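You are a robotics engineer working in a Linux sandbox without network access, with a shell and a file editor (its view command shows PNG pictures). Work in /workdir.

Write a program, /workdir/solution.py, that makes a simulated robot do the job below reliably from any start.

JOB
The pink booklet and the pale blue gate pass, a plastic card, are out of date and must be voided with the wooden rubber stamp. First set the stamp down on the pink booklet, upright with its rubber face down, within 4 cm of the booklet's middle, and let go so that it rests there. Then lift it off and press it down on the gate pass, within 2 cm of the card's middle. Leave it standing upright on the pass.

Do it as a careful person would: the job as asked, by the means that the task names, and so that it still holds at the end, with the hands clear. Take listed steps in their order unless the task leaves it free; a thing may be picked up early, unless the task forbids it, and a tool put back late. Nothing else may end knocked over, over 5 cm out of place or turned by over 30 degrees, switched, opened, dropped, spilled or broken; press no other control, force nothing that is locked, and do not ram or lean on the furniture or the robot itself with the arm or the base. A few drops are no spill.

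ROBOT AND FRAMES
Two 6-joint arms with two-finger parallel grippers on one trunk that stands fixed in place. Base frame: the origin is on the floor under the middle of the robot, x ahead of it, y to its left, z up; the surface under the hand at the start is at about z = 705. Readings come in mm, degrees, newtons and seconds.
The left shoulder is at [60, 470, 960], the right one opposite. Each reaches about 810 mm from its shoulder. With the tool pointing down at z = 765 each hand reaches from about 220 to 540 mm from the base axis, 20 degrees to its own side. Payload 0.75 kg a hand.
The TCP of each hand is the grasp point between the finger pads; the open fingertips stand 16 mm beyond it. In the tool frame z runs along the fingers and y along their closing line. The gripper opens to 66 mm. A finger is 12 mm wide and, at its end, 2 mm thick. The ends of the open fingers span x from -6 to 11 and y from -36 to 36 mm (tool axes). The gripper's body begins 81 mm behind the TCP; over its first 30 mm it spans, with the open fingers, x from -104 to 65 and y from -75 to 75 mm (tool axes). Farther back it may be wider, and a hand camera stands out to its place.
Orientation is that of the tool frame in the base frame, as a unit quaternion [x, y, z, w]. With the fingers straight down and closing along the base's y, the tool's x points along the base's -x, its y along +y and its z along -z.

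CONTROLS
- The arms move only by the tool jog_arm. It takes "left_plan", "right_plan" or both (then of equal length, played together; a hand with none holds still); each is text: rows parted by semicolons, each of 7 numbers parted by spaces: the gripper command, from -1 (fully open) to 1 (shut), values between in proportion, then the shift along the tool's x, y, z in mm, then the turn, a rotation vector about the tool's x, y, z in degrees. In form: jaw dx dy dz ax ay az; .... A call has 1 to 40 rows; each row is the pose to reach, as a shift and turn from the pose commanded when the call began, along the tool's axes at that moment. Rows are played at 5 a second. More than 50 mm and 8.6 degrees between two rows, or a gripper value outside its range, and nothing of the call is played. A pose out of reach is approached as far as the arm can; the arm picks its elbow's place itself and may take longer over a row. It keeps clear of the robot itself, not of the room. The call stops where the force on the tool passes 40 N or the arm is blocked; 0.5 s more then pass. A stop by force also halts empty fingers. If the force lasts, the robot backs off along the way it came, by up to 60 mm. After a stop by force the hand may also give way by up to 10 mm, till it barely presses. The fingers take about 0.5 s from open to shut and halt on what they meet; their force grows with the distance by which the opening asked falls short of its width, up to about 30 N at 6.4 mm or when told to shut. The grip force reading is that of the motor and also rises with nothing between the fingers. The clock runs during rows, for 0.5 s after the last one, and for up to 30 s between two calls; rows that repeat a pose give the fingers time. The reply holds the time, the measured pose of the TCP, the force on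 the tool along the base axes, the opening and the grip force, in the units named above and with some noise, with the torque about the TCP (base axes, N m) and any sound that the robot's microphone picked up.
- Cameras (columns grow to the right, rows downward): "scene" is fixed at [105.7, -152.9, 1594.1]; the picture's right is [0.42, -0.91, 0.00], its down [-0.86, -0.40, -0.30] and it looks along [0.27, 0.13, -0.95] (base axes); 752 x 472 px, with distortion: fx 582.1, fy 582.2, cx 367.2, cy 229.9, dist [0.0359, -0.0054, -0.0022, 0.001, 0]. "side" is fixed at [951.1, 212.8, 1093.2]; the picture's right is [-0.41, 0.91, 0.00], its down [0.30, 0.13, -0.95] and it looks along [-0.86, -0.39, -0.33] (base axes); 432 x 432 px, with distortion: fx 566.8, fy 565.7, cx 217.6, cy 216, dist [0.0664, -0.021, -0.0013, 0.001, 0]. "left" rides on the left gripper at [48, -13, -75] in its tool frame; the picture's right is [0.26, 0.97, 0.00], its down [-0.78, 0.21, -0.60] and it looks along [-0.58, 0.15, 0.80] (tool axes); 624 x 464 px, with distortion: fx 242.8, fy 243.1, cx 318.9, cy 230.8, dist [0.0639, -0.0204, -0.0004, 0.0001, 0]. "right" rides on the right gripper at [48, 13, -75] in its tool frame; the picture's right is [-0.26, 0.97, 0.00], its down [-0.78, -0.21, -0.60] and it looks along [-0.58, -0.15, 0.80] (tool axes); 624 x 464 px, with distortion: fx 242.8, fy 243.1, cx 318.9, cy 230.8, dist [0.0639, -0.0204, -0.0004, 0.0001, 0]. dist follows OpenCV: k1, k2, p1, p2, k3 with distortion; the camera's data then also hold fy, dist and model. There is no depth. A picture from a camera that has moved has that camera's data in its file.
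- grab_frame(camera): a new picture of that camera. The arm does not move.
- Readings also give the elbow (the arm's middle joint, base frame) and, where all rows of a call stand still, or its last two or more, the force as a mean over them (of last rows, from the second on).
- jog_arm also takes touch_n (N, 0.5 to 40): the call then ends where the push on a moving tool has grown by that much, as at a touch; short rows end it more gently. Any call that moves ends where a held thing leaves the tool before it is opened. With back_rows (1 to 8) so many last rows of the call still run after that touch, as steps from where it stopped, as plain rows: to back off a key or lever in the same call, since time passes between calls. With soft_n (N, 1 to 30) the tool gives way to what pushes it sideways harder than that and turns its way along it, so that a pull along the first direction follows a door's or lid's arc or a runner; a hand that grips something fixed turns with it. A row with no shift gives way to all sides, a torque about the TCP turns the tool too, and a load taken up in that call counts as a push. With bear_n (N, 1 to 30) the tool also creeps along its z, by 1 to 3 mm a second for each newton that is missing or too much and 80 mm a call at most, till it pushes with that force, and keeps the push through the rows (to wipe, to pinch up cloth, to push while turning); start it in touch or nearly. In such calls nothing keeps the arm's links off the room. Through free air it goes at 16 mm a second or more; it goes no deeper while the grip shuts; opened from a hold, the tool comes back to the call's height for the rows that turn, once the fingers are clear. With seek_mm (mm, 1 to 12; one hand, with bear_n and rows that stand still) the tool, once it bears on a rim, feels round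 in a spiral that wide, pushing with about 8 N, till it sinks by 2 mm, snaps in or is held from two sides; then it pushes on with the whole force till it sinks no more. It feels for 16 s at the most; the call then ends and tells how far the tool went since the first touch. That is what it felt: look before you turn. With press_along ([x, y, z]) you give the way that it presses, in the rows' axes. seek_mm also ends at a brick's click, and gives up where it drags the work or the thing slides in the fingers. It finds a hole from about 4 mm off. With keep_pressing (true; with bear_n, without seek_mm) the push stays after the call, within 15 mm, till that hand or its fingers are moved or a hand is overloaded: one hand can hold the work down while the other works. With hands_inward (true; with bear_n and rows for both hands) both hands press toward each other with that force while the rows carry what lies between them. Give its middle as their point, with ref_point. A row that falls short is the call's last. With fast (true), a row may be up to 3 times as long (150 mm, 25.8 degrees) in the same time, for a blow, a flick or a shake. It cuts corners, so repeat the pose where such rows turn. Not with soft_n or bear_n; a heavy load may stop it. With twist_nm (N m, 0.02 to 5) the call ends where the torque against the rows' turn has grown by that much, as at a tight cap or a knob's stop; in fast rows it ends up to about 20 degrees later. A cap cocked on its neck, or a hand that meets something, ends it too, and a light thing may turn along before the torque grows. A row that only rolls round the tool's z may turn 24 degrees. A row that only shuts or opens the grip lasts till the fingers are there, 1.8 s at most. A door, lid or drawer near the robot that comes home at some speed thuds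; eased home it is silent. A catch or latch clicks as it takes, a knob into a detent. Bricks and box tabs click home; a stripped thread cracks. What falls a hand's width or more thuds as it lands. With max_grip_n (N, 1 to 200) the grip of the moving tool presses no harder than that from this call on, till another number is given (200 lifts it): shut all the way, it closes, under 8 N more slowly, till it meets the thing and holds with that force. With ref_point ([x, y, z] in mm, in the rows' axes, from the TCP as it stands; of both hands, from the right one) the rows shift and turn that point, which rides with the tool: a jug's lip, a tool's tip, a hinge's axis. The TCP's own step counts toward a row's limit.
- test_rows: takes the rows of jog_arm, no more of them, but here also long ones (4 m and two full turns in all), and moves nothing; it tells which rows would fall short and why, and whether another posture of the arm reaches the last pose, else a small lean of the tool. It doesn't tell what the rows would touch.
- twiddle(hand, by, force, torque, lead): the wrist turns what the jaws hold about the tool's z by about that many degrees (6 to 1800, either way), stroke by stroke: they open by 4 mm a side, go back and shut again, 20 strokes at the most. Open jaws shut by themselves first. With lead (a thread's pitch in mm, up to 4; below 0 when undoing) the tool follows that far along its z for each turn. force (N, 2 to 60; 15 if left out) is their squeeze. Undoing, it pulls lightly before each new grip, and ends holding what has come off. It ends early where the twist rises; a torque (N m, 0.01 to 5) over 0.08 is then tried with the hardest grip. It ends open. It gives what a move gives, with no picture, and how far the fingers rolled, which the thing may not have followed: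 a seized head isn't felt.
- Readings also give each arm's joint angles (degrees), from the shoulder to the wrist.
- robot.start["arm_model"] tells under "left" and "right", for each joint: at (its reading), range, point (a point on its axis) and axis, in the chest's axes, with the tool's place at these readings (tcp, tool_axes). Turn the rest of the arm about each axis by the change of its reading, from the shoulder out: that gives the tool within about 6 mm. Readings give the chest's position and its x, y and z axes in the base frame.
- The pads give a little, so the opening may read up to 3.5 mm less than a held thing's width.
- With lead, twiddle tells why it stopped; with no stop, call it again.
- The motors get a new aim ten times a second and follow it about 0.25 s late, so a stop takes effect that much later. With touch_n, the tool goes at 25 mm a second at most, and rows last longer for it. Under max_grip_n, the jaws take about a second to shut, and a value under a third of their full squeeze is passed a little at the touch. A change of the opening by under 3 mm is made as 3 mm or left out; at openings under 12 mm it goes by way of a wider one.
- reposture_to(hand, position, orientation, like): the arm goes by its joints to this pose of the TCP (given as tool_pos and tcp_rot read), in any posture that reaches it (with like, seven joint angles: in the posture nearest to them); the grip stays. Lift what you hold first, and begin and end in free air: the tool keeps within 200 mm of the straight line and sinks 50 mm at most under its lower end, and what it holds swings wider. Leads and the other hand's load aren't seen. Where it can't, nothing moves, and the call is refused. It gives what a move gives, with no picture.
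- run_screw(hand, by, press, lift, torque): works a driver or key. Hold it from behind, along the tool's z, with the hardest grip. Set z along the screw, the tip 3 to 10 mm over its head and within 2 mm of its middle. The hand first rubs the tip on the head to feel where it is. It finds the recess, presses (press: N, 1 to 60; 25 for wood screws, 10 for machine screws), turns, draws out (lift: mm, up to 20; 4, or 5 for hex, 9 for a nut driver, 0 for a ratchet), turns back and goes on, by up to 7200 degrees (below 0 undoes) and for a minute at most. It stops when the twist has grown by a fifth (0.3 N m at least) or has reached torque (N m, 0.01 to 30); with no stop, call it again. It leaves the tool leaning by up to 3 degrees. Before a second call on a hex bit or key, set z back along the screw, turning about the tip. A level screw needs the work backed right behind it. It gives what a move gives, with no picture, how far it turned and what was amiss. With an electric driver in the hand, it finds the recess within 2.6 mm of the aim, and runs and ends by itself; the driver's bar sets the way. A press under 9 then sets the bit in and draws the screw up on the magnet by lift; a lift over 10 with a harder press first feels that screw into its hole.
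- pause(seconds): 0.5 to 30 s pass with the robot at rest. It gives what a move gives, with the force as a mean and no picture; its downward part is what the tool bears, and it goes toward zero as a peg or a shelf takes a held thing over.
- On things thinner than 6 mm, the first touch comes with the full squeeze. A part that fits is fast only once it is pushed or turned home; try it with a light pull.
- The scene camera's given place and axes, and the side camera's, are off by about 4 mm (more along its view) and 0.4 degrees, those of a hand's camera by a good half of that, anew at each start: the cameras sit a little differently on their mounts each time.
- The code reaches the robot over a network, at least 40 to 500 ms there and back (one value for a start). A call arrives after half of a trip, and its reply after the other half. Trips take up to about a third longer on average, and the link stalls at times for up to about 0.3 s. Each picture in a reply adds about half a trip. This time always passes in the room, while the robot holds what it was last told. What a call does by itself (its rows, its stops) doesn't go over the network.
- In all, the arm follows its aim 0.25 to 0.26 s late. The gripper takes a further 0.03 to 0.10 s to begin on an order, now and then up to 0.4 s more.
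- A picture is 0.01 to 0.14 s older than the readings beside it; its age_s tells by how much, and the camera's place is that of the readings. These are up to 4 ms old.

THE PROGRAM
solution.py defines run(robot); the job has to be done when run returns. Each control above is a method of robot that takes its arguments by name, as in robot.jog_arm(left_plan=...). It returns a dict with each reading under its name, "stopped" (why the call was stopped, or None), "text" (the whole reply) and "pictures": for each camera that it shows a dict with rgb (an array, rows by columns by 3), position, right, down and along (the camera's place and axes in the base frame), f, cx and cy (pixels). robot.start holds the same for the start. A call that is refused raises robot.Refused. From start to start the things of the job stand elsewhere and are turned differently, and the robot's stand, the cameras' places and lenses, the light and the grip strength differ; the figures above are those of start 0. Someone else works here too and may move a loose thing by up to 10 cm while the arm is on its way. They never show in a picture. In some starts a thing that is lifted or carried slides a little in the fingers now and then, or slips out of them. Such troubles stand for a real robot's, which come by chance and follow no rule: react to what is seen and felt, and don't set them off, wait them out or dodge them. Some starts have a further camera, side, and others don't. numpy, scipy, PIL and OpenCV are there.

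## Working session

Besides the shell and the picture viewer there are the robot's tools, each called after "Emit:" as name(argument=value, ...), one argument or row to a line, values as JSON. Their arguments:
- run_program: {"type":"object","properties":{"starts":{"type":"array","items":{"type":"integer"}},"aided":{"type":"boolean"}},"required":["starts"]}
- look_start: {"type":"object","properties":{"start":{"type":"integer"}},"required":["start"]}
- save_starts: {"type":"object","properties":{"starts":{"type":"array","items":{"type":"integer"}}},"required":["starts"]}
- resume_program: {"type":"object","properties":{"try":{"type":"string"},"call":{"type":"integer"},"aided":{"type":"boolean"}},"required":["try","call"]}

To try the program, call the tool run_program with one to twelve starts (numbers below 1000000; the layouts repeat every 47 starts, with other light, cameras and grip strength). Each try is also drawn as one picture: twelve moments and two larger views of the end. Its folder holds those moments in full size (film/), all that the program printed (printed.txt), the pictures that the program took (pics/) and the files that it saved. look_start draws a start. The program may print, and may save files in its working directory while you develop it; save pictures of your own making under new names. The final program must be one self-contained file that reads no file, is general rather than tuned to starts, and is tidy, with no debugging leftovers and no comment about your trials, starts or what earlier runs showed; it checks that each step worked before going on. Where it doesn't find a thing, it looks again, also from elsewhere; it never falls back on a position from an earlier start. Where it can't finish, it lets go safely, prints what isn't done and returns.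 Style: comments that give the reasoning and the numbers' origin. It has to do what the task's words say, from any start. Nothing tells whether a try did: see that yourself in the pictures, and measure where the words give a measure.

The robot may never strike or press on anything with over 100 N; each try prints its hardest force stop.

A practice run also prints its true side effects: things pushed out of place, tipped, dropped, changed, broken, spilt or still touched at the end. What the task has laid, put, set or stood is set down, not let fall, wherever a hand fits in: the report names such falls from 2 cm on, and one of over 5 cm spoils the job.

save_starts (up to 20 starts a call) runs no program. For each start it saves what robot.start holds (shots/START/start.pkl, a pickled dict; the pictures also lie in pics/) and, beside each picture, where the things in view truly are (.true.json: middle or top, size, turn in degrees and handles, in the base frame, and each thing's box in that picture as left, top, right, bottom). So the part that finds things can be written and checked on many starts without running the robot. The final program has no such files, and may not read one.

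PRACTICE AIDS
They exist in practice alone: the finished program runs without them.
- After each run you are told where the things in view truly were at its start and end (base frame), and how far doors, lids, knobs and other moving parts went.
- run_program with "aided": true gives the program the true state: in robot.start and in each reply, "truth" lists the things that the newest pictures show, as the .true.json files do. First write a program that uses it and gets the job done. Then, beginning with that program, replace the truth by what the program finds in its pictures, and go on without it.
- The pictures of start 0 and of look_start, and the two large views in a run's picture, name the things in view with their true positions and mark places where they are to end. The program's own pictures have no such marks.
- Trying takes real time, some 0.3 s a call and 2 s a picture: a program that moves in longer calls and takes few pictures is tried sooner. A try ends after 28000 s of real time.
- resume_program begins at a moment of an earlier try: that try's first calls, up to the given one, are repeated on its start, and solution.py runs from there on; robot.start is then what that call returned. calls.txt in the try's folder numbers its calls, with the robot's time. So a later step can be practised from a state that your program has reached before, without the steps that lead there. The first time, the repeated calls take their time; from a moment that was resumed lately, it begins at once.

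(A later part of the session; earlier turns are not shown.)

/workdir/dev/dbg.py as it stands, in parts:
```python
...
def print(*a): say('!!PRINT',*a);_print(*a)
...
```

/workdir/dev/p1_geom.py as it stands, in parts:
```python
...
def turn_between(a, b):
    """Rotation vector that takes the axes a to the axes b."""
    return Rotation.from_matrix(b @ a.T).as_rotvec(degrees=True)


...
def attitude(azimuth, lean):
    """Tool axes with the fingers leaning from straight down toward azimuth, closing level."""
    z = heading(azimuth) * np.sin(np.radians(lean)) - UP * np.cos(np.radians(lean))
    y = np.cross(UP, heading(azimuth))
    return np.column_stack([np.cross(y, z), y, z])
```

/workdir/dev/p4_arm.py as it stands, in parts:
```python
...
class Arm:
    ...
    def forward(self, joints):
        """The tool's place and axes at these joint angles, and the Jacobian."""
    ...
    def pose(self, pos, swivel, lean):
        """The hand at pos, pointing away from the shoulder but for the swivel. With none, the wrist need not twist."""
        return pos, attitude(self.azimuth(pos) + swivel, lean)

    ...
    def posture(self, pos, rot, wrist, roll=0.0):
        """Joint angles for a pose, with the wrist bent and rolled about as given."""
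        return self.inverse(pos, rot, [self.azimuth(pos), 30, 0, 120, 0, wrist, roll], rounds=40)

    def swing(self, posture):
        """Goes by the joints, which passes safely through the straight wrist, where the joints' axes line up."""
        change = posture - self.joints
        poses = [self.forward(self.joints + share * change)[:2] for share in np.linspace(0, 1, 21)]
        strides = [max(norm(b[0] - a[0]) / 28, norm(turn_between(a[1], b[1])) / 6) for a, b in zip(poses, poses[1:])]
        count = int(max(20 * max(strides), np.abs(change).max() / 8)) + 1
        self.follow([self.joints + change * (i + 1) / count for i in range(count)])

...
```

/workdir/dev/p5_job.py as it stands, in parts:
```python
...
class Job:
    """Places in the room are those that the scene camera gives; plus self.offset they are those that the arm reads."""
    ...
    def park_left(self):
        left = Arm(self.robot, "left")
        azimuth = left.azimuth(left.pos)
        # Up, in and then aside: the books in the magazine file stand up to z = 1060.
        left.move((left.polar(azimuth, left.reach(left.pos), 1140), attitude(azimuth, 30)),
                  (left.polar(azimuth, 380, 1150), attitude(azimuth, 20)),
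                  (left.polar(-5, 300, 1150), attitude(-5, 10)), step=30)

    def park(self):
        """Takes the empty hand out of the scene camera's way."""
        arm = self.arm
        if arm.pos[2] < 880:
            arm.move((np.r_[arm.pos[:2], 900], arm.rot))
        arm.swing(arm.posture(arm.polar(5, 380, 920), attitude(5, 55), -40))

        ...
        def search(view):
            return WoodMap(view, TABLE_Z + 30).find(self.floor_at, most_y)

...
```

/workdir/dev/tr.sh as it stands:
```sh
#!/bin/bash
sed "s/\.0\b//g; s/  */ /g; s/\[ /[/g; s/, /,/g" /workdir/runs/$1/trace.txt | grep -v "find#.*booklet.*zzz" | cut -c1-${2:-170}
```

Emit:
run_program(
  starts=[74],
  aided=true,
)

```text
start 74: the program ran to its end; ended at 39 s after 53 calls; force stops 0; side effects: none; picture: runs/013_start74/film.png
truly, at the start (base frame, mm): rubber stamp middle [230.0, -14.0, 744.0], turned -90.0 degrees; pink booklet middle [388.0, 84.0, 756.0], turned -138.0 degrees; expired gate pass middle [382.0, -25.0, 706.0], turned -120.0 degrees; sketch book middle [418.0, 262.0, 883.0], turned -91.0 degrees; rural architecture book middle [424.0, 290.0, 860.0], turned -91.0 degrees; stove catalogue middle [428.0, 303.0, 858.0], turned -91.0 degrees; ironwork catalogue middle [431.0, 314.0, 855.0], turned -91.0 degrees; roof light catalogue middle [433.0, 326.0, 853.0], turned -91.0 degrees; stair catalogue middle [426.0, 338.0, 860.0], turned -91.0 degrees; casement catalogue middle [431.0, 346.0, 858.0], turned -91.0 degrees; magazine file middle [418.0, 303.0, 862.0], turned -91.0 degrees; bin bag roll middle [282.0, 198.0, 738.0], turned -93.0 degrees; bin bag roll tail middle [245.0, 302.0, 710.0], its own corners [[206.0, 367.0, 705.0],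 [199.0, 247.0, 710.0], [284.0, 242.0, 708.0], [290.0, 362.0, 705.0]], 96% lying open; filled bin bag middle [615.0, -165.0, 781.0]; drafting machine beam middle [588.0, 108.0, 740.0], slid to 0.0 (shut -420.0, open 20.0); drawing lamp upper arm middle [733.0, -9.0, 1080.0], turned to -0.0 degrees (shut -5.0, open 35.0)
truly, at the end (base frame, mm): rubber stamp middle [230.0, -14.0, 744.0], turned -90.0 degrees; pink booklet middle [388.0, 84.0, 756.0], turned -138.0 degrees; expired gate pass middle [382.0, -25.0, 706.0], turned -120.0 degrees; stair catalogue middle [426.0, 338.0, 860.0], turned -91.0 degrees; casement catalogue middle [431.0, 346.0, 858.0], turned -91.0 degrees; drafting tape middle [530.0, -415.0, 714.0], turned -90.0 degrees; filled bin bag middle [615.0, -165.0, 781.0]; roof light catalogue middle [433.0, 326.0, 853.0], turned -91.0 degrees; sketch book middle [418.0, 262.0, 883.0], turned -91.0 degrees; ironwork catalogue middle [431.0, 314.0, 855.0], turned -91.0 degrees; stove catalogue middle [428.0, 303.0, 858.0], turned -91.0 degrees; rural architecture book middle [424.0, 290.0, 860.0], turned -91.0 degrees; eraser middle [510.0, -485.0, 711.0], turned -20.0 degrees; magazine file middle [418.0, 303.0, 862.0], turned -91.0 degrees; folded drafting arm protractor head middle [432.0, 615.0, 766.0], turned to -0.0 degrees (shut -45.0, open 45.0); clutch pencil middle [540.0, -570.0, 710.0], turned 2.0 degrees
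truly, parts that move: drafting machine beam slides from -420 (shut) to 20 (open) mm: 0 at the start, 0 to 0 on the way, 0 at the end; drawing lamp upper arm turns from -5 (shut) to 35 (open) degrees: -0 at the start, -0 to -0 on the way, -0 at the end; folded drafting arm protractor head turns from -45 (shut) to 45 (open) degrees: -0 at the start, -0 to -0 on the way, -0 at the end; calculator clear key slides from 0 (shut) to 3 (open) mm: -0 at the start, -0 to -0 on the way, -0 at the end; calculator one key slides from 0 (shut) to 3 (open) mm: -0 at the start, -0 to -0 on the way, -0 at the end; calculator four key slides from 0 (shut) to 3 (open) mm: -0 at the start, -0 to -0 on the way, -0 at the end; calculator zero key slides from 0 (shut) to 3 (open) mm: -0 at the start, -0 to -0 on the way, -0 at the end; calculator two key slides from 0 (shut) to 3 (open) mm: -0 at the start, -0 to -0 on the way, -0 at the end
the right arm fell short
right hand would fall short: row 10, 11, 12, 13, 14, 15, 16, 17, 18, 19, 20, 21, 22, 23, 24, 25, 26, 27, 28, 29, 30, 31, 32, 33, 34, 35, 36, 37, 38, 39 (row 10: the arm would meet the robot's body; short by 7.0 mm and 0.0 degrees; no clear posture reaches the last pose from here)
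-14 766 50:290 65:280 80:265 95:245 110:225 125:210 140:205 155:330(joint 2 at its end (1 is )
-14 800 50:285 65:280 80:260 95:245 110:220 125:215 140:210 155:205
-14 860 50:140() 65:140() 80:140() 95:140() 110:140() 125:140() 140:140() 155:140()
right hand would fall short: row 11, 12, 13, 14, 15, 16, 17, 18, 19, 20, 21, 22, 23, 24, 25, 26, 27, 28, 29, 30, 31, 32, 33, 34, 35, 36, 37, 38, 39 (row 11: the arm would meet the robot's body; short by 8.0 mm and 0.0 degrees; no clear posture reaches the last pose from here)
-250 766 50:285 65:280 80:260 95:240 110:225 125:205 140:200 155:195
-250 800 50:285 65:275 80:260 95:240 110:220 125:210 140:205 155:200
-250 860 50:140() 65:165 80:170 95:140() 110:140() 125:140() 140:140() 155:140()
```

```bash
cd /workdir; cat > dev/probe2.py <<'EOF'

import re
def run(robot):
    job=Job(robot);job.park_left();arm=job.arm
    for _ in range(2):
        try: job.park();break
        except Setback as e: print(e)
    for y in (-200,-300,-400):
        p=np.array([400.,y,900])
        arm.swing(arm.posture(*arm.pose(p,0,60),-40))
        pos,rot=arm.forward(arm.joints+arm.lead)[:2]
        for z,lean in ((766,60),(810,60),(840,60),(810,50),(810,70)):
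            out=[]
            for h in range(10,131,20):
                R=attitude(h,lean)
                rows=[np.r_[(np.array([x,y,zz])-pos)@rot,turn_between(rot,R)@rot] for x,zz in [(400,900),(400,z)]+[(x,z) for x in range(365,179,-5)]]
                t=robot.test_rows(right_plan='; '.join(' '.join('%.2f'%v for v in (-0.64,*r)) for r in rows))['text']
                m=re.search(r'row (\d+)',t)
                k=int(m.group(1)) if m else 41
                why=re.search(r'row \d+: ([^;]*)',t)
                out.append('%d:%d%s'%(h,365-5*(k-4),'' if why and 'body' in why.group(1) else '('+(why.group(1)[:8] if why else '')+')'))
            print(y,z,lean,' '.join(out))
EOF
cat dev/p1_geom.py dev/p2_view.py dev/p3_stamp.py dev/p4_arm.py dev/p5_job.py dev/probe2.py > solution.py
```

```text
(no output)
```

Emit:
run_program(
  starts=[103],
  aided=true,
)

```text
start 103: the program ran to its end; ended at 25 s after 110 calls; force stops 0; side effects: none; picture: runs/014_start103/film.png
truly, at the start (base frame, mm): rubber stamp middle [461.0, -172.0, 744.0], turned -90.0 degrees; pink booklet middle [438.0, 34.0, 756.0], turned -138.0 degrees; expired gate pass middle [385.0, -258.0, 706.0], turned 132.0 degrees; sketch book middle [468.0, 212.0, 883.0], turned -91.0 degrees; bin bag roll middle [332.0, 148.0, 738.0], turned -93.0 degrees; drafting tape middle [580.0, -465.0, 714.0], turned -90.0 degrees; magazine file middle [468.0, 253.0, 862.0], turned -91.0 degrees; roof light catalogue middle [483.0, 276.0, 853.0], turned -91.0 degrees; stair catalogue middle [476.0, 288.0, 860.0], turned -91.0 degrees; filled bin bag middle [665.0, -215.0, 781.0]; casement catalogue middle [481.0, 296.0, 858.0], turned -91.0 degrees; bin bag roll tail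 middle [295.0, 252.0, 710.0], its own corners [[255.0, 317.0, 705.0], [249.0, 197.0, 710.0], [334.0, 192.0, 708.0], [340.0, 312.0, 705.0]], 96% lying open; drafting machine beam middle [638.0, 58.0, 740.0], slid to 0.0 (shut -420.0, open 20.0); clutch pencil middle [590.0, -620.0, 710.0], turned 2.0 degrees; clutch pencil middle [590.0, -650.0, 710.0], turned -3.0 degrees; calculator clear key middle [540.0, -717.0, 722.0], slid to -0.0 (shut 0.0, open 3.0)
truly, at the end (base frame, mm): rubber stamp middle [461.0, -172.0, 744.0], turned -90.0 degrees; pink booklet middle [438.0, 34.0, 756.0], turned -138.0 degrees; expired gate pass middle [385.0, -258.0, 706.0], turned 132.0 degrees; drafting tape middle [580.0, -465.0, 714.0], turned -90.0 degrees; eraser middle [560.0, -535.0, 711.0], turned -20.0 degrees; clutch pencil middle [590.0, -620.0, 710.0], turned 2.0 degrees; filled bin bag middle [665.0, -215.0, 781.0]; stair catalogue middle [476.0, 288.0, 860.0], turned -91.0 degrees; casement catalogue middle [481.0, 296.0, 858.0], turned -91.0 degrees; clutch pencil middle [590.0, -650.0, 710.0], turned -3.0 degrees; roof light catalogue middle [483.0, 276.0, 853.0], turned -91.0 degrees; sketch book middle [468.0, 212.0, 883.0], turned -91.0 degrees; calculator four key middle [592.0, -721.0, 722.0], slid to -0.0 (shut 0.0, open 3.0); magazine file middle [468.0, 253.0, 862.0], turned -91.0 degrees; calculator seven key middle [618.0, -723.0, 722.0], slid to -0.0 (shut 0.0, open 3.0); folded drafting arm protractor head middle [482.0, 565.0, 766.0], turned to -0.0 degrees (shut -45.0, open 45.0)
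truly, parts that move: drafting machine beam slides from -420 (shut) to 20 (open) mm: 0 at the start, 0 to 0 on the way, 0 at the end; calculator clear key slides from 0 (shut) to 3 (open) mm: -0 at the start, -0 to -0 on the way, -0 at the end; folded drafting arm protractor head turns from -45 (shut) to 45 (open) degrees: -0 at the start, -0 to -0 on the way, -0 at the end; calculator zero key slides from 0 (shut) to 3 (open) mm: -0 at the start, -0 to -0 on the way, -0 at the end; calculator two key slides from 0 (shut) to 3 (open) mm: -0 at the start, -0 to -0 on the way, -0 at the end; calculator equals key slides from 0 (shut) to 3 (open) mm: -0 at the start, -0 to -0 on the way, -0 at the end; calculator three key slides from 0 (shut) to 3 (open) mm: -0 at the start, -0 to -0 on the way, -0 at the end; calculator four key slides from 0 (shut) to 3 (open) mm: -0 at the start, -0 to -0 on the way, -0 at the end
-200 766 60 10:315 30:300 50:290 70:275 90:250 110:225 130:205
-200 810 60 10:280 30:275 50:275 70:265 90:245 110:220 130:210
-200 840 60 10:280 30:275 50:260 70:230 90:220 110:210 130:210
-200 810 50 10:280 30:275 50:260 70:250 90:235 110:220 130:210
-200 810 70 10:285 30:295 50:295 70:275 90:250 110:220 130:210
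-300 766 60 10:315 30:315 50:305 70:275 90:250 110:225 130:210
-300 810 60 10:280 30:295 50:290 70:270 90:250 110:220 130:210
-300 840 60 10:280 30:275 50:260 70:235 90:220 110:210 130:210
-300 810 50 10:280 30:275 50:260 70:250 90:235 110:220 130:210
-300 810 70 10:280 30:330 50:315 70:275 90:250 110:220 130:210
-400 766 60 10:355 30:340 50:305 70:275 90:250 110:225 130:210
-400 810 60 10:340 30:325 50:285 70:270 90:250 110:220 130:210
-400 840 60 10:305 30:300 50:275 70:265 90:240 110:215 130:210
-400 810 50 10:285 30:285 50:270 70:265 90:245 110:220 130:210
-400 810 70 10:370 30:355 50:305 70:280 90:250 110:220 130:380(joint 5 )
```

```bash
cd /workdir; dev/tr.sh 012_start103 150 | sed -n 8,98p | grep -v "^ jog.*27\.[0-9]0 33"
```

```text
 findS#1 0.84 tilt 0 [464 -166 744] err [2 6 0]
PICK_UP offset [0 0 0]
 jog t21 [406 -209 871] F [8 7 -10] g 54.00 0 j [1 -33 0] 
 jog t22 [407 -208 801] F [-7 -4 9] g 54.00 0 j [0 -48 0] 
 see#2 0.85 d [0 0 0] err [2 6 0]
 close#3 0.59 tilt 1 d [-19 14 12] err [-16 20 12] inhand [-12 21 66] T [461,-172,744] 0
 jog t24 [410 -176 782] F [-6 -7 7] g 54.00 0 j [0 -47 0] 
 close#4 0.56 tilt 2 d [0 -2 -1] err [-16 18 12] inhand [-16 -6 38] T [461,-172,744] 0
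 jog t26 [444 -154 775] F [-9 -5 7] g 54.00 0 j [0 -41 0] 
 close#5 0.51 tilt 2 d [1 -2 -2] err [-15 15 10] inhand [-1 -4 -1] T [461,-172,744] 0
 close#6 0.52 tilt 2 d [-5 3 0] err [-16 15 10] inhand [0 2 -3] T [458,-169,745] 3
CARRY offset [-20 10 10]
 close#7 0.49 tilt 3 d [-1 -1 0] err [-17 14 9] inhand [1 2 -5] T [455,-171,762] 2
 jog t32 [411 -98 792] F [-7 -8 6] g 27.40 34 j [-1 -36 0] 
 close#8 0.53 tilt 3 d [0 0 0] err [-19 13 10] inhand [1 2 -5] T [426,-113,763] 2
 close#9 0.48 tilt 3 d [0 0 1] err [-18 12 9] inhand [1 2 -5] T [424,-113,815] 2
 close#10 0.57 tilt 9 d [0 1 -1] err [-21 11 8] inhand [1 2 -4] T [374,-22,814] 7
 see#11 0.80 d [0 6 0] err [-2 8 -2]
 find#11 b 0.32 v1 err [13 -30 1]
 jog t39 [404 57 843] F [-9 -12 5] g 27.40 34 j [0 -22 0] 
 close#12 0.57 tilt 10 d [1 0 0] err [-21 10 9] inhand [1 2 -4] T [422,47,813] 8
 see#13 0.70 d [-14 36 0] err [-14 41 -2]
 find#13 b 0.32 v1 err [100 132 1]
 close#14 0.54 tilt 10 d [0 -1 0] err [-20 11 9] inhand [1 2 -5] T [434,18,816] 8
 see#15 NONE
 find#15 b 0.30 v0.9 err [43 132 1]
SET_DOWN offset [-10 -22 10]
 close#16 0.53 tilt 10 d [0 1 0] err [-20 11 9] inhand [1 2 -4] T [435,20,803] 8
 jog t49 [417 31 826] F [5 5 -2] g 27.20 32 j [0 -27 0] 
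 close#17 0.52 tilt 9 d [0 0 0] err [-21 11 9] inhand [1 2 -4] T [435,20,797] 8
 jog t50 [417 30 825] F [2 2 -2] g 54.20 0 j [0 -27 0] 
 jog t53 [377 -28 867] F [7 10 -9] g 54.20 0 j [0 -33 -1] 
 pau t55 [377 -28 867] F [5 10 -9] g 54.20 0 j [0 -33 -1] 
 close#18 0.64 tilt 2 d [3 10 3] err [-22 15 12] inhand [3 8 85] T [438,24,796] 0
 see#19 NONE
 find#19 b 0.37 v0.8 err [4 9 1]
MISS booklet 24.49 true [0 -10 1] tilt 0
PICK_UP offset [-10 -22 10]
 close#20 0.67 tilt 0 d [0 0 2] err [-21 17 12] inhand [2 7 87] T [438,24,796] 0
 jog t58 [393 5 839] F [-9 -11 5] g 54.20 0 j [-1 -21 1] 
 close#21 0.62 tilt 0 d [2 -3 -1] err [-19 13 11] inhand [-12 -3 41] T [438,24,796] 0
 jog t60 [418 38 827] F [-9 -12 5] g 54.20 0 j [-1 -16 1] 
 close#22 0.56 tilt 1 d [1 -1 -2] err [-18 12 9] inhand [0 -3 0] T [438,24,796] 0
 jog t61 [419 38 827] F [-9 -12 5] g 28.20 33 j [0 -16 0] 
 close#23 0.54 tilt 2 d [-5 1 0] err [-19 11 9] inhand [1 2 -3] T [434,26,796] 2
CARRY offset [-7 -26 9]
 jog t63 [418 36 848] F [9 14 -9] g 28.10 33 j [1 -13 -1] 
 close#24 0.59 tilt 3 d [-1 -1 0] err [-18 10 9] inhand [2 2 -4] T [433,24,818] 1
 jog t67 [367 -128 855] F [7 9 -10] g 28.10 33 j [0 -35 0] 
 close#25 0.52 tilt 4 d [1 0 0] err [-18 12 9] inhand [1 2 -3] T [382,-141,824] 3
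 jog t68 [369 -130 802] F [-6 -7 8] g 27.70 32 j [0 -44 0] 
 close#26 0.52 tilt 5 d [0 0 0] err [-19 13 10] inhand [2 2 -3] T [386,-143,771] 4
 jog t74 [310 -326 799] F [-7 2 8] g 27.70 31 j [-76 -61 -1] 
 close#27 0.52 tilt 5 d [1 0 0] err [-20 13 10] inhand [1 1 -3] T [329,-340,767] 5
 see#28 0.86 d [16 -36 0] err [2 4 2]
 find#28 g 0.88 v1 err [3 5 0]
 jog t78 [369 -253 796] F [-6 -5 6] g 27.70 32 j [0 -58 0] 
 close#29 0.43 tilt 5 d [-2 0 0] err [-17 15 9] inhand [2 2 -4] T [382,-269,764] 4
 see#30 0.80 d [-3 -10 0] err [0 4 1]
 find#30 g 0.52 v0.3 err [3 7 0]
SET_DOWN offset [-17 9 9]
 jog t80 [368 -245 786] F [-4 -5 9] g 27.70 31 j [0 -60 0] 
 close#31 0.42 tilt 7 d [-3 -1 0] err [-20 14 10] inhand [3 3 -6] T [382,-261,755] 4
 !!HOLD [3 3 -6] piv [-1 6 2] gap 27.70
 jog t81 [363 -247 779] F [3 5 10] g 27.70 31 j [0 -75 0] 
 jogB t85 [363 -246 778] F [-4 1 18] g 27.60 31 j [0 -77 0] 
 jog t86 [358 -252 778] F [2 3 -16] g 27.60 31 j [0 -73 0] 
 close#32 0.40 tilt 6 d [2 1 1] err [-19 16 10] inhand [2 3 -4] T [373,-268,747] 5
 jog t88 [358 -252 778] F [3 3 -10] g 54.60 0 j [-1 -73 0] 
 jog t90 [308 -285 812] F [4 1 -15] g 54.60 0 j [0 -80 0] !! right hand out of reach,approached as far as the arm can: row 9 (row 9: the arm would mee
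 pau t92 [308 -285 812] F [3 0 -13] g 54.60 0 j [0 -80 0] 
 close#33 0.45 tilt 4 d [2 2 1] err [-22 19 13] inhand [5 0 66] T [376,-269,745] 0
 see#34 0.83 d [4 -8 0] err [2 6 0]
 find#34 g 0.57 v0.4 err [3 5 0]
MISS gate pass 14.14 true [-9 -11 0] tilt 0
PICK_UP offset [-17 9 12]
 close#35 0.57 tilt 3 d [0 7 1] err [-15 22 13] inhand [2 -2 72] T [376,-269,745] 0
 jog t95 [328 -269 783] F [-3 -5 8] g 54.60 0 j [0 -70 0] 
 close#36 0.52 tilt 3 d [-1 -4 -1] err [-16 18 12] inhand [-15 -5 34] T [376,-269,745] 0
 jog t97 [362 -252 774] F [-7 -3 7] g 54.60 0 j [0 -63 0] 
 jog t98 [360 -252 775] F [5 2 -15] g 54.60 0 j [1 -62 0] 
 jog t99 [359 -251 778] F [5 6 -14] g 54.60 0 j [0 -63 0] 
 close#37 0.46 tilt 2 d [0 -2 -1] err [-15 16 11] inhand [0 -2 0] T [376,-269,745] 0
```

```bash
cd /workdir; dev/tr.sh 012_start103 150 | sed -n 1,8p; cat dev/sh.py; python3 dev/sh.py 012_start103 0 1 11 13 15 19
```

```text
 jog t8 [356 447 1149] F [-11 0 -12] g 66.00 0 j [2 96 -1] 
SURVEY offset [0 0 0]
 jog t11 [438 -437 921] F [12 2 -5] g 66.00 0 j [-1 -14 1] 
 find#0 b 0.37 v1 err [0 -193 1]
 jog t15 [318 -91 926] F [-8 -12 -2] g 66.00 0 j [-1 52 0] 
 find#1 b 0.67 v1 err [12 17 1]
 find#1 g 0.89 v1 err [2 6 0]
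 findS#1 0.84 tilt 0 [464 -166 744] err [2 6 0]
import sys,logs;from mont import mont
exec(''.join(open(f).read() for f in('p1_geom.py','p2_view.py','p3_stamp.py')))
# usage: sh.py RUN idx... : scene pictures are shown from above, hand pictures halved
ims=[];L=None
for a in sys.argv[1:]:
    if '_' in a: L=logs.load(a);continue
    mark=a.endswith('m');t,c,p,o=L[int(a.rstrip('m'))];v=View(p)
    if c=='scene':
        rgb,cl=v.from_above([v.rgb,v.clear],np.array([200,-330.]),np.array([620,230.]),706,1.4)
        if mark: rgb[...,2]+=(1-cl)*90
        im=np.clip(rgb,0,255).astype(np.uint8).transpose(1,0,2)[::-1,::-1].copy()
    else: im=cv2.resize(p['rgb'][::-1,::-1],(401,298),interpolation=cv2.INTER_AREA)
    cv2.putText(im,a,(4,18),0,.6,(255,255,0),2);ims.append(im)
mont(ims,min(len(ims),3 if len(ims)!=4 and len(ims)<7 else 4),'m1.png')Traceback (most recent call last):
  File "/workdir/dev/sh.py", line 2, in <module>
    exec(''.join(open(f).read() for f in('p1_geom.py','p2_view.py','p3_stamp.py')))
         ~~~~~~~^^^^^^^^^^^^^^^^^^^^^^^^^^^^^^^^^^^^^^^^^^^^^^^^^^^^^^^^^^^^^^^^^^
  File "/workdir/dev/sh.py", line 2, in <genexpr>
    exec(''.join(open(f).read() for f in('p1_geom.py','p2_view.py','p3_stamp.py')))
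                 ~~~~^^^
FileNotFoundError: [Errno 2] No such file or directory: 'p1_geom.py'
```

View /workdir/dev/m1.png

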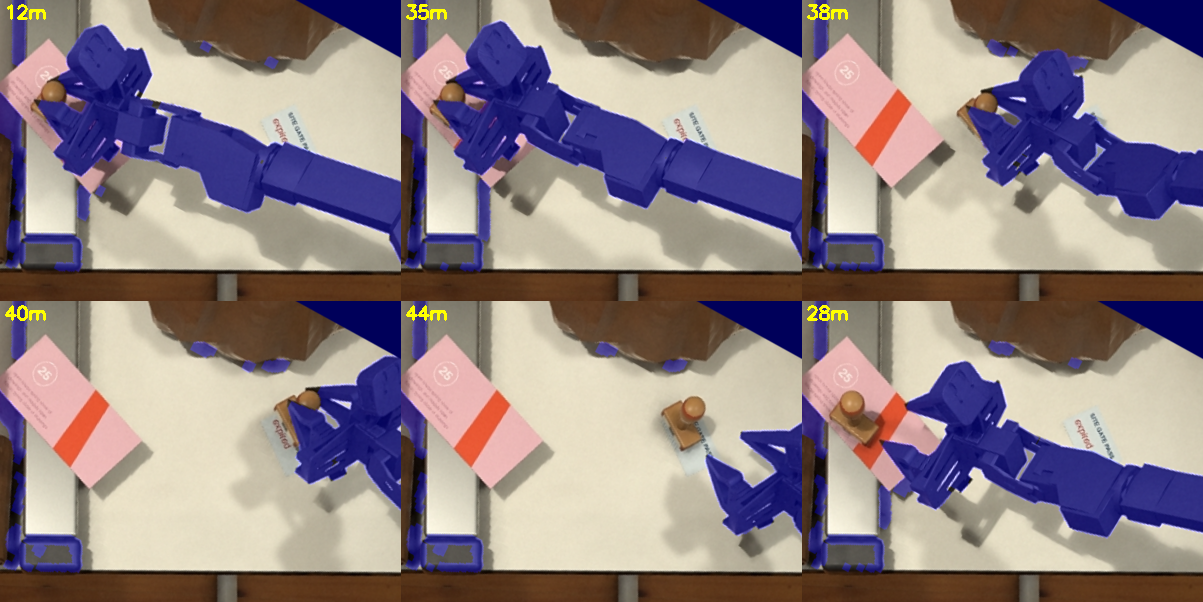

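```bash
cd /workdir/dev; python3 sh.py 012_start103 0 1 11 13 15 19
```

```text
(no output)
```

View /workdir/dev/m1.png

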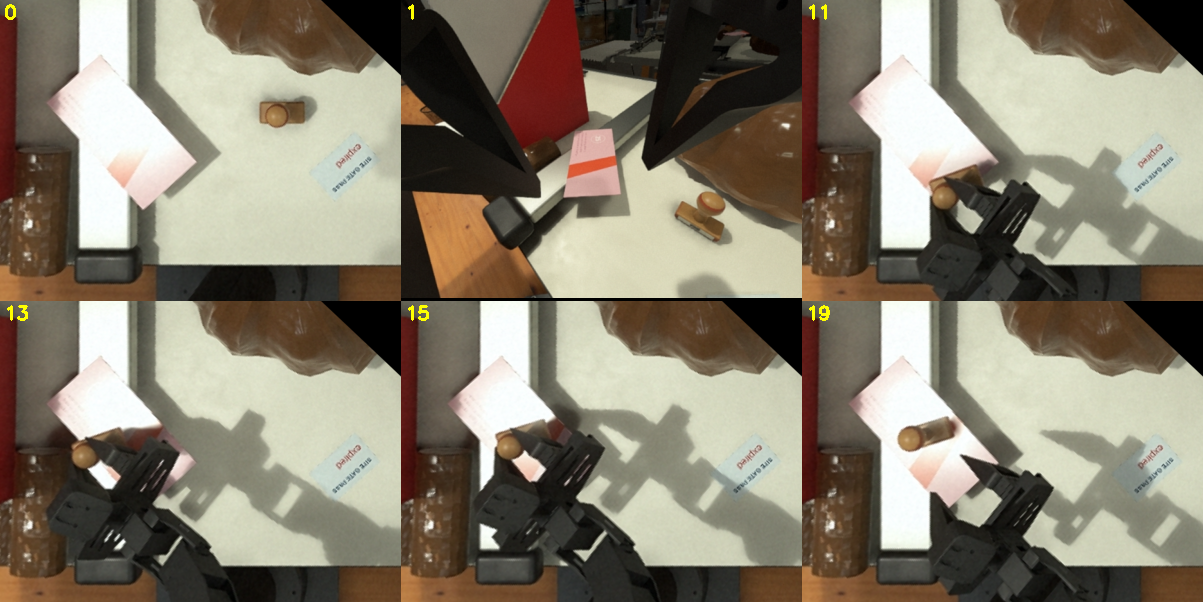

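```bash
cd /workdir; cat dev/logs.py; python3 - <<'EOF'
import re,glob,numpy as np
def vec(s): return np.array([float(x) for x in s.split()])
for d in sorted(glob.glob('runs/01[012]_*')):
    out=[];ph='';base=None
    for l in open(d+'/trace.txt'):
        if l[0] not in ' !': ph=l.split()[0]
        m=re.search(r'see#(\d+) ([\d.]+) d \[(.*?)\] err \[(.*?)\]',l)
        if m and ph=='CARRY': out.append('%s:%s e%s'%(m[2][1:],','.join('%d'%x for x in vec(m[3])[:2]),','.join('%d'%x for x in vec(m[4])[:2])))
        elif 'NONE' in l and ph=='CARRY': out.append('-')
    print(d[9:],' | '.join(out))
EOF
```

```text
import pickle,cv2,numpy as np
def load(run):
    L=pickle.load(open(f'/workdir/runs/{run}/log.pkl','rb'))
    out=[]
    for tag,cam,o in L:
        p=o['pictures'][cam];p['rgb']=cv2.imdecode(p['rgb'],1);out.append((tag,cam,p,o))
    return out
start4 .62:3,9 e2,2 | .75:0,-2 e0,3 | .79:3,-9 e-3,2
start40 .61:-2,2 e-2,-1 | .61:3,0 e0,-1 | .72:-2,-9 e1,-6
start1 - | - | .80:-6,2 e3,-6 | .78:0,4 e0,-4
start11 .68:-3,-4 e4,-5 | .65:0,-2 e5,-6 | .77:-2,0 e5,-4 | .62:0,-2 e5,-6
start15 - | - | .81:3,-10 e6,6 | .80:0,-3 e7,6
start26 .76:-3,-3 e3,-8 | .68:-3,2 e2,-6 | .80:2,-2 e4,-7 | .79:0,2 e4,-5
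start33 .75:-3,2 e-5,-10 | .65:-3,2 e-6,-7 | .84:3,-2 e-4,-8 | .80:2,-2 e-4,-10 | .79:-3,-4 e-6,-11
start35 .61:-2,-3 e4,0 | - | .82:-3,-3 e5,1 | .81:-2,-2 e4,0
start100 .79:0,-2 e-6,-9 | .70:0,0 e-7,-8 | .75:0,0 e-5,-9 | .86:-2,2 e-7,-7
start101 .80:-2,0 e4,-6 | .68:-4,4 e1,-2 | .84:0,-2 e5,-5 | .81:2,-2 e6,-7
start102 .76:-4,-2 e4,-5 | .72:0,2 e4,-3 | .88:-9,-8 e4,-7 | .80:2,2 e4,-5
start103 .80:0,6 e-2,8 | .70:-14,36 e-14,41 | - | .86:16,-36 e2,4 | .80:-3,-10 e0,4 | .78:-4,0 e-1,5
start106 .79:4,-6 e-1,-4 | .66:-2,-2 e-5,-2 | .85:-6,4 e-2,-3 | .84:-3,2 e-4,-3
start107 .74:-4,-2 e-11,-6 | .62:-9,33 e-21,28 | - | .77:-6,-4 e-10,-9 | .81:-2,4 e-11,-9
start108 .72:-4,3 e4,-4 | .69:-4,2 e1,-3 | .86:3,2 e2,-5 | .84:0,2 e2,-5
start74 
```

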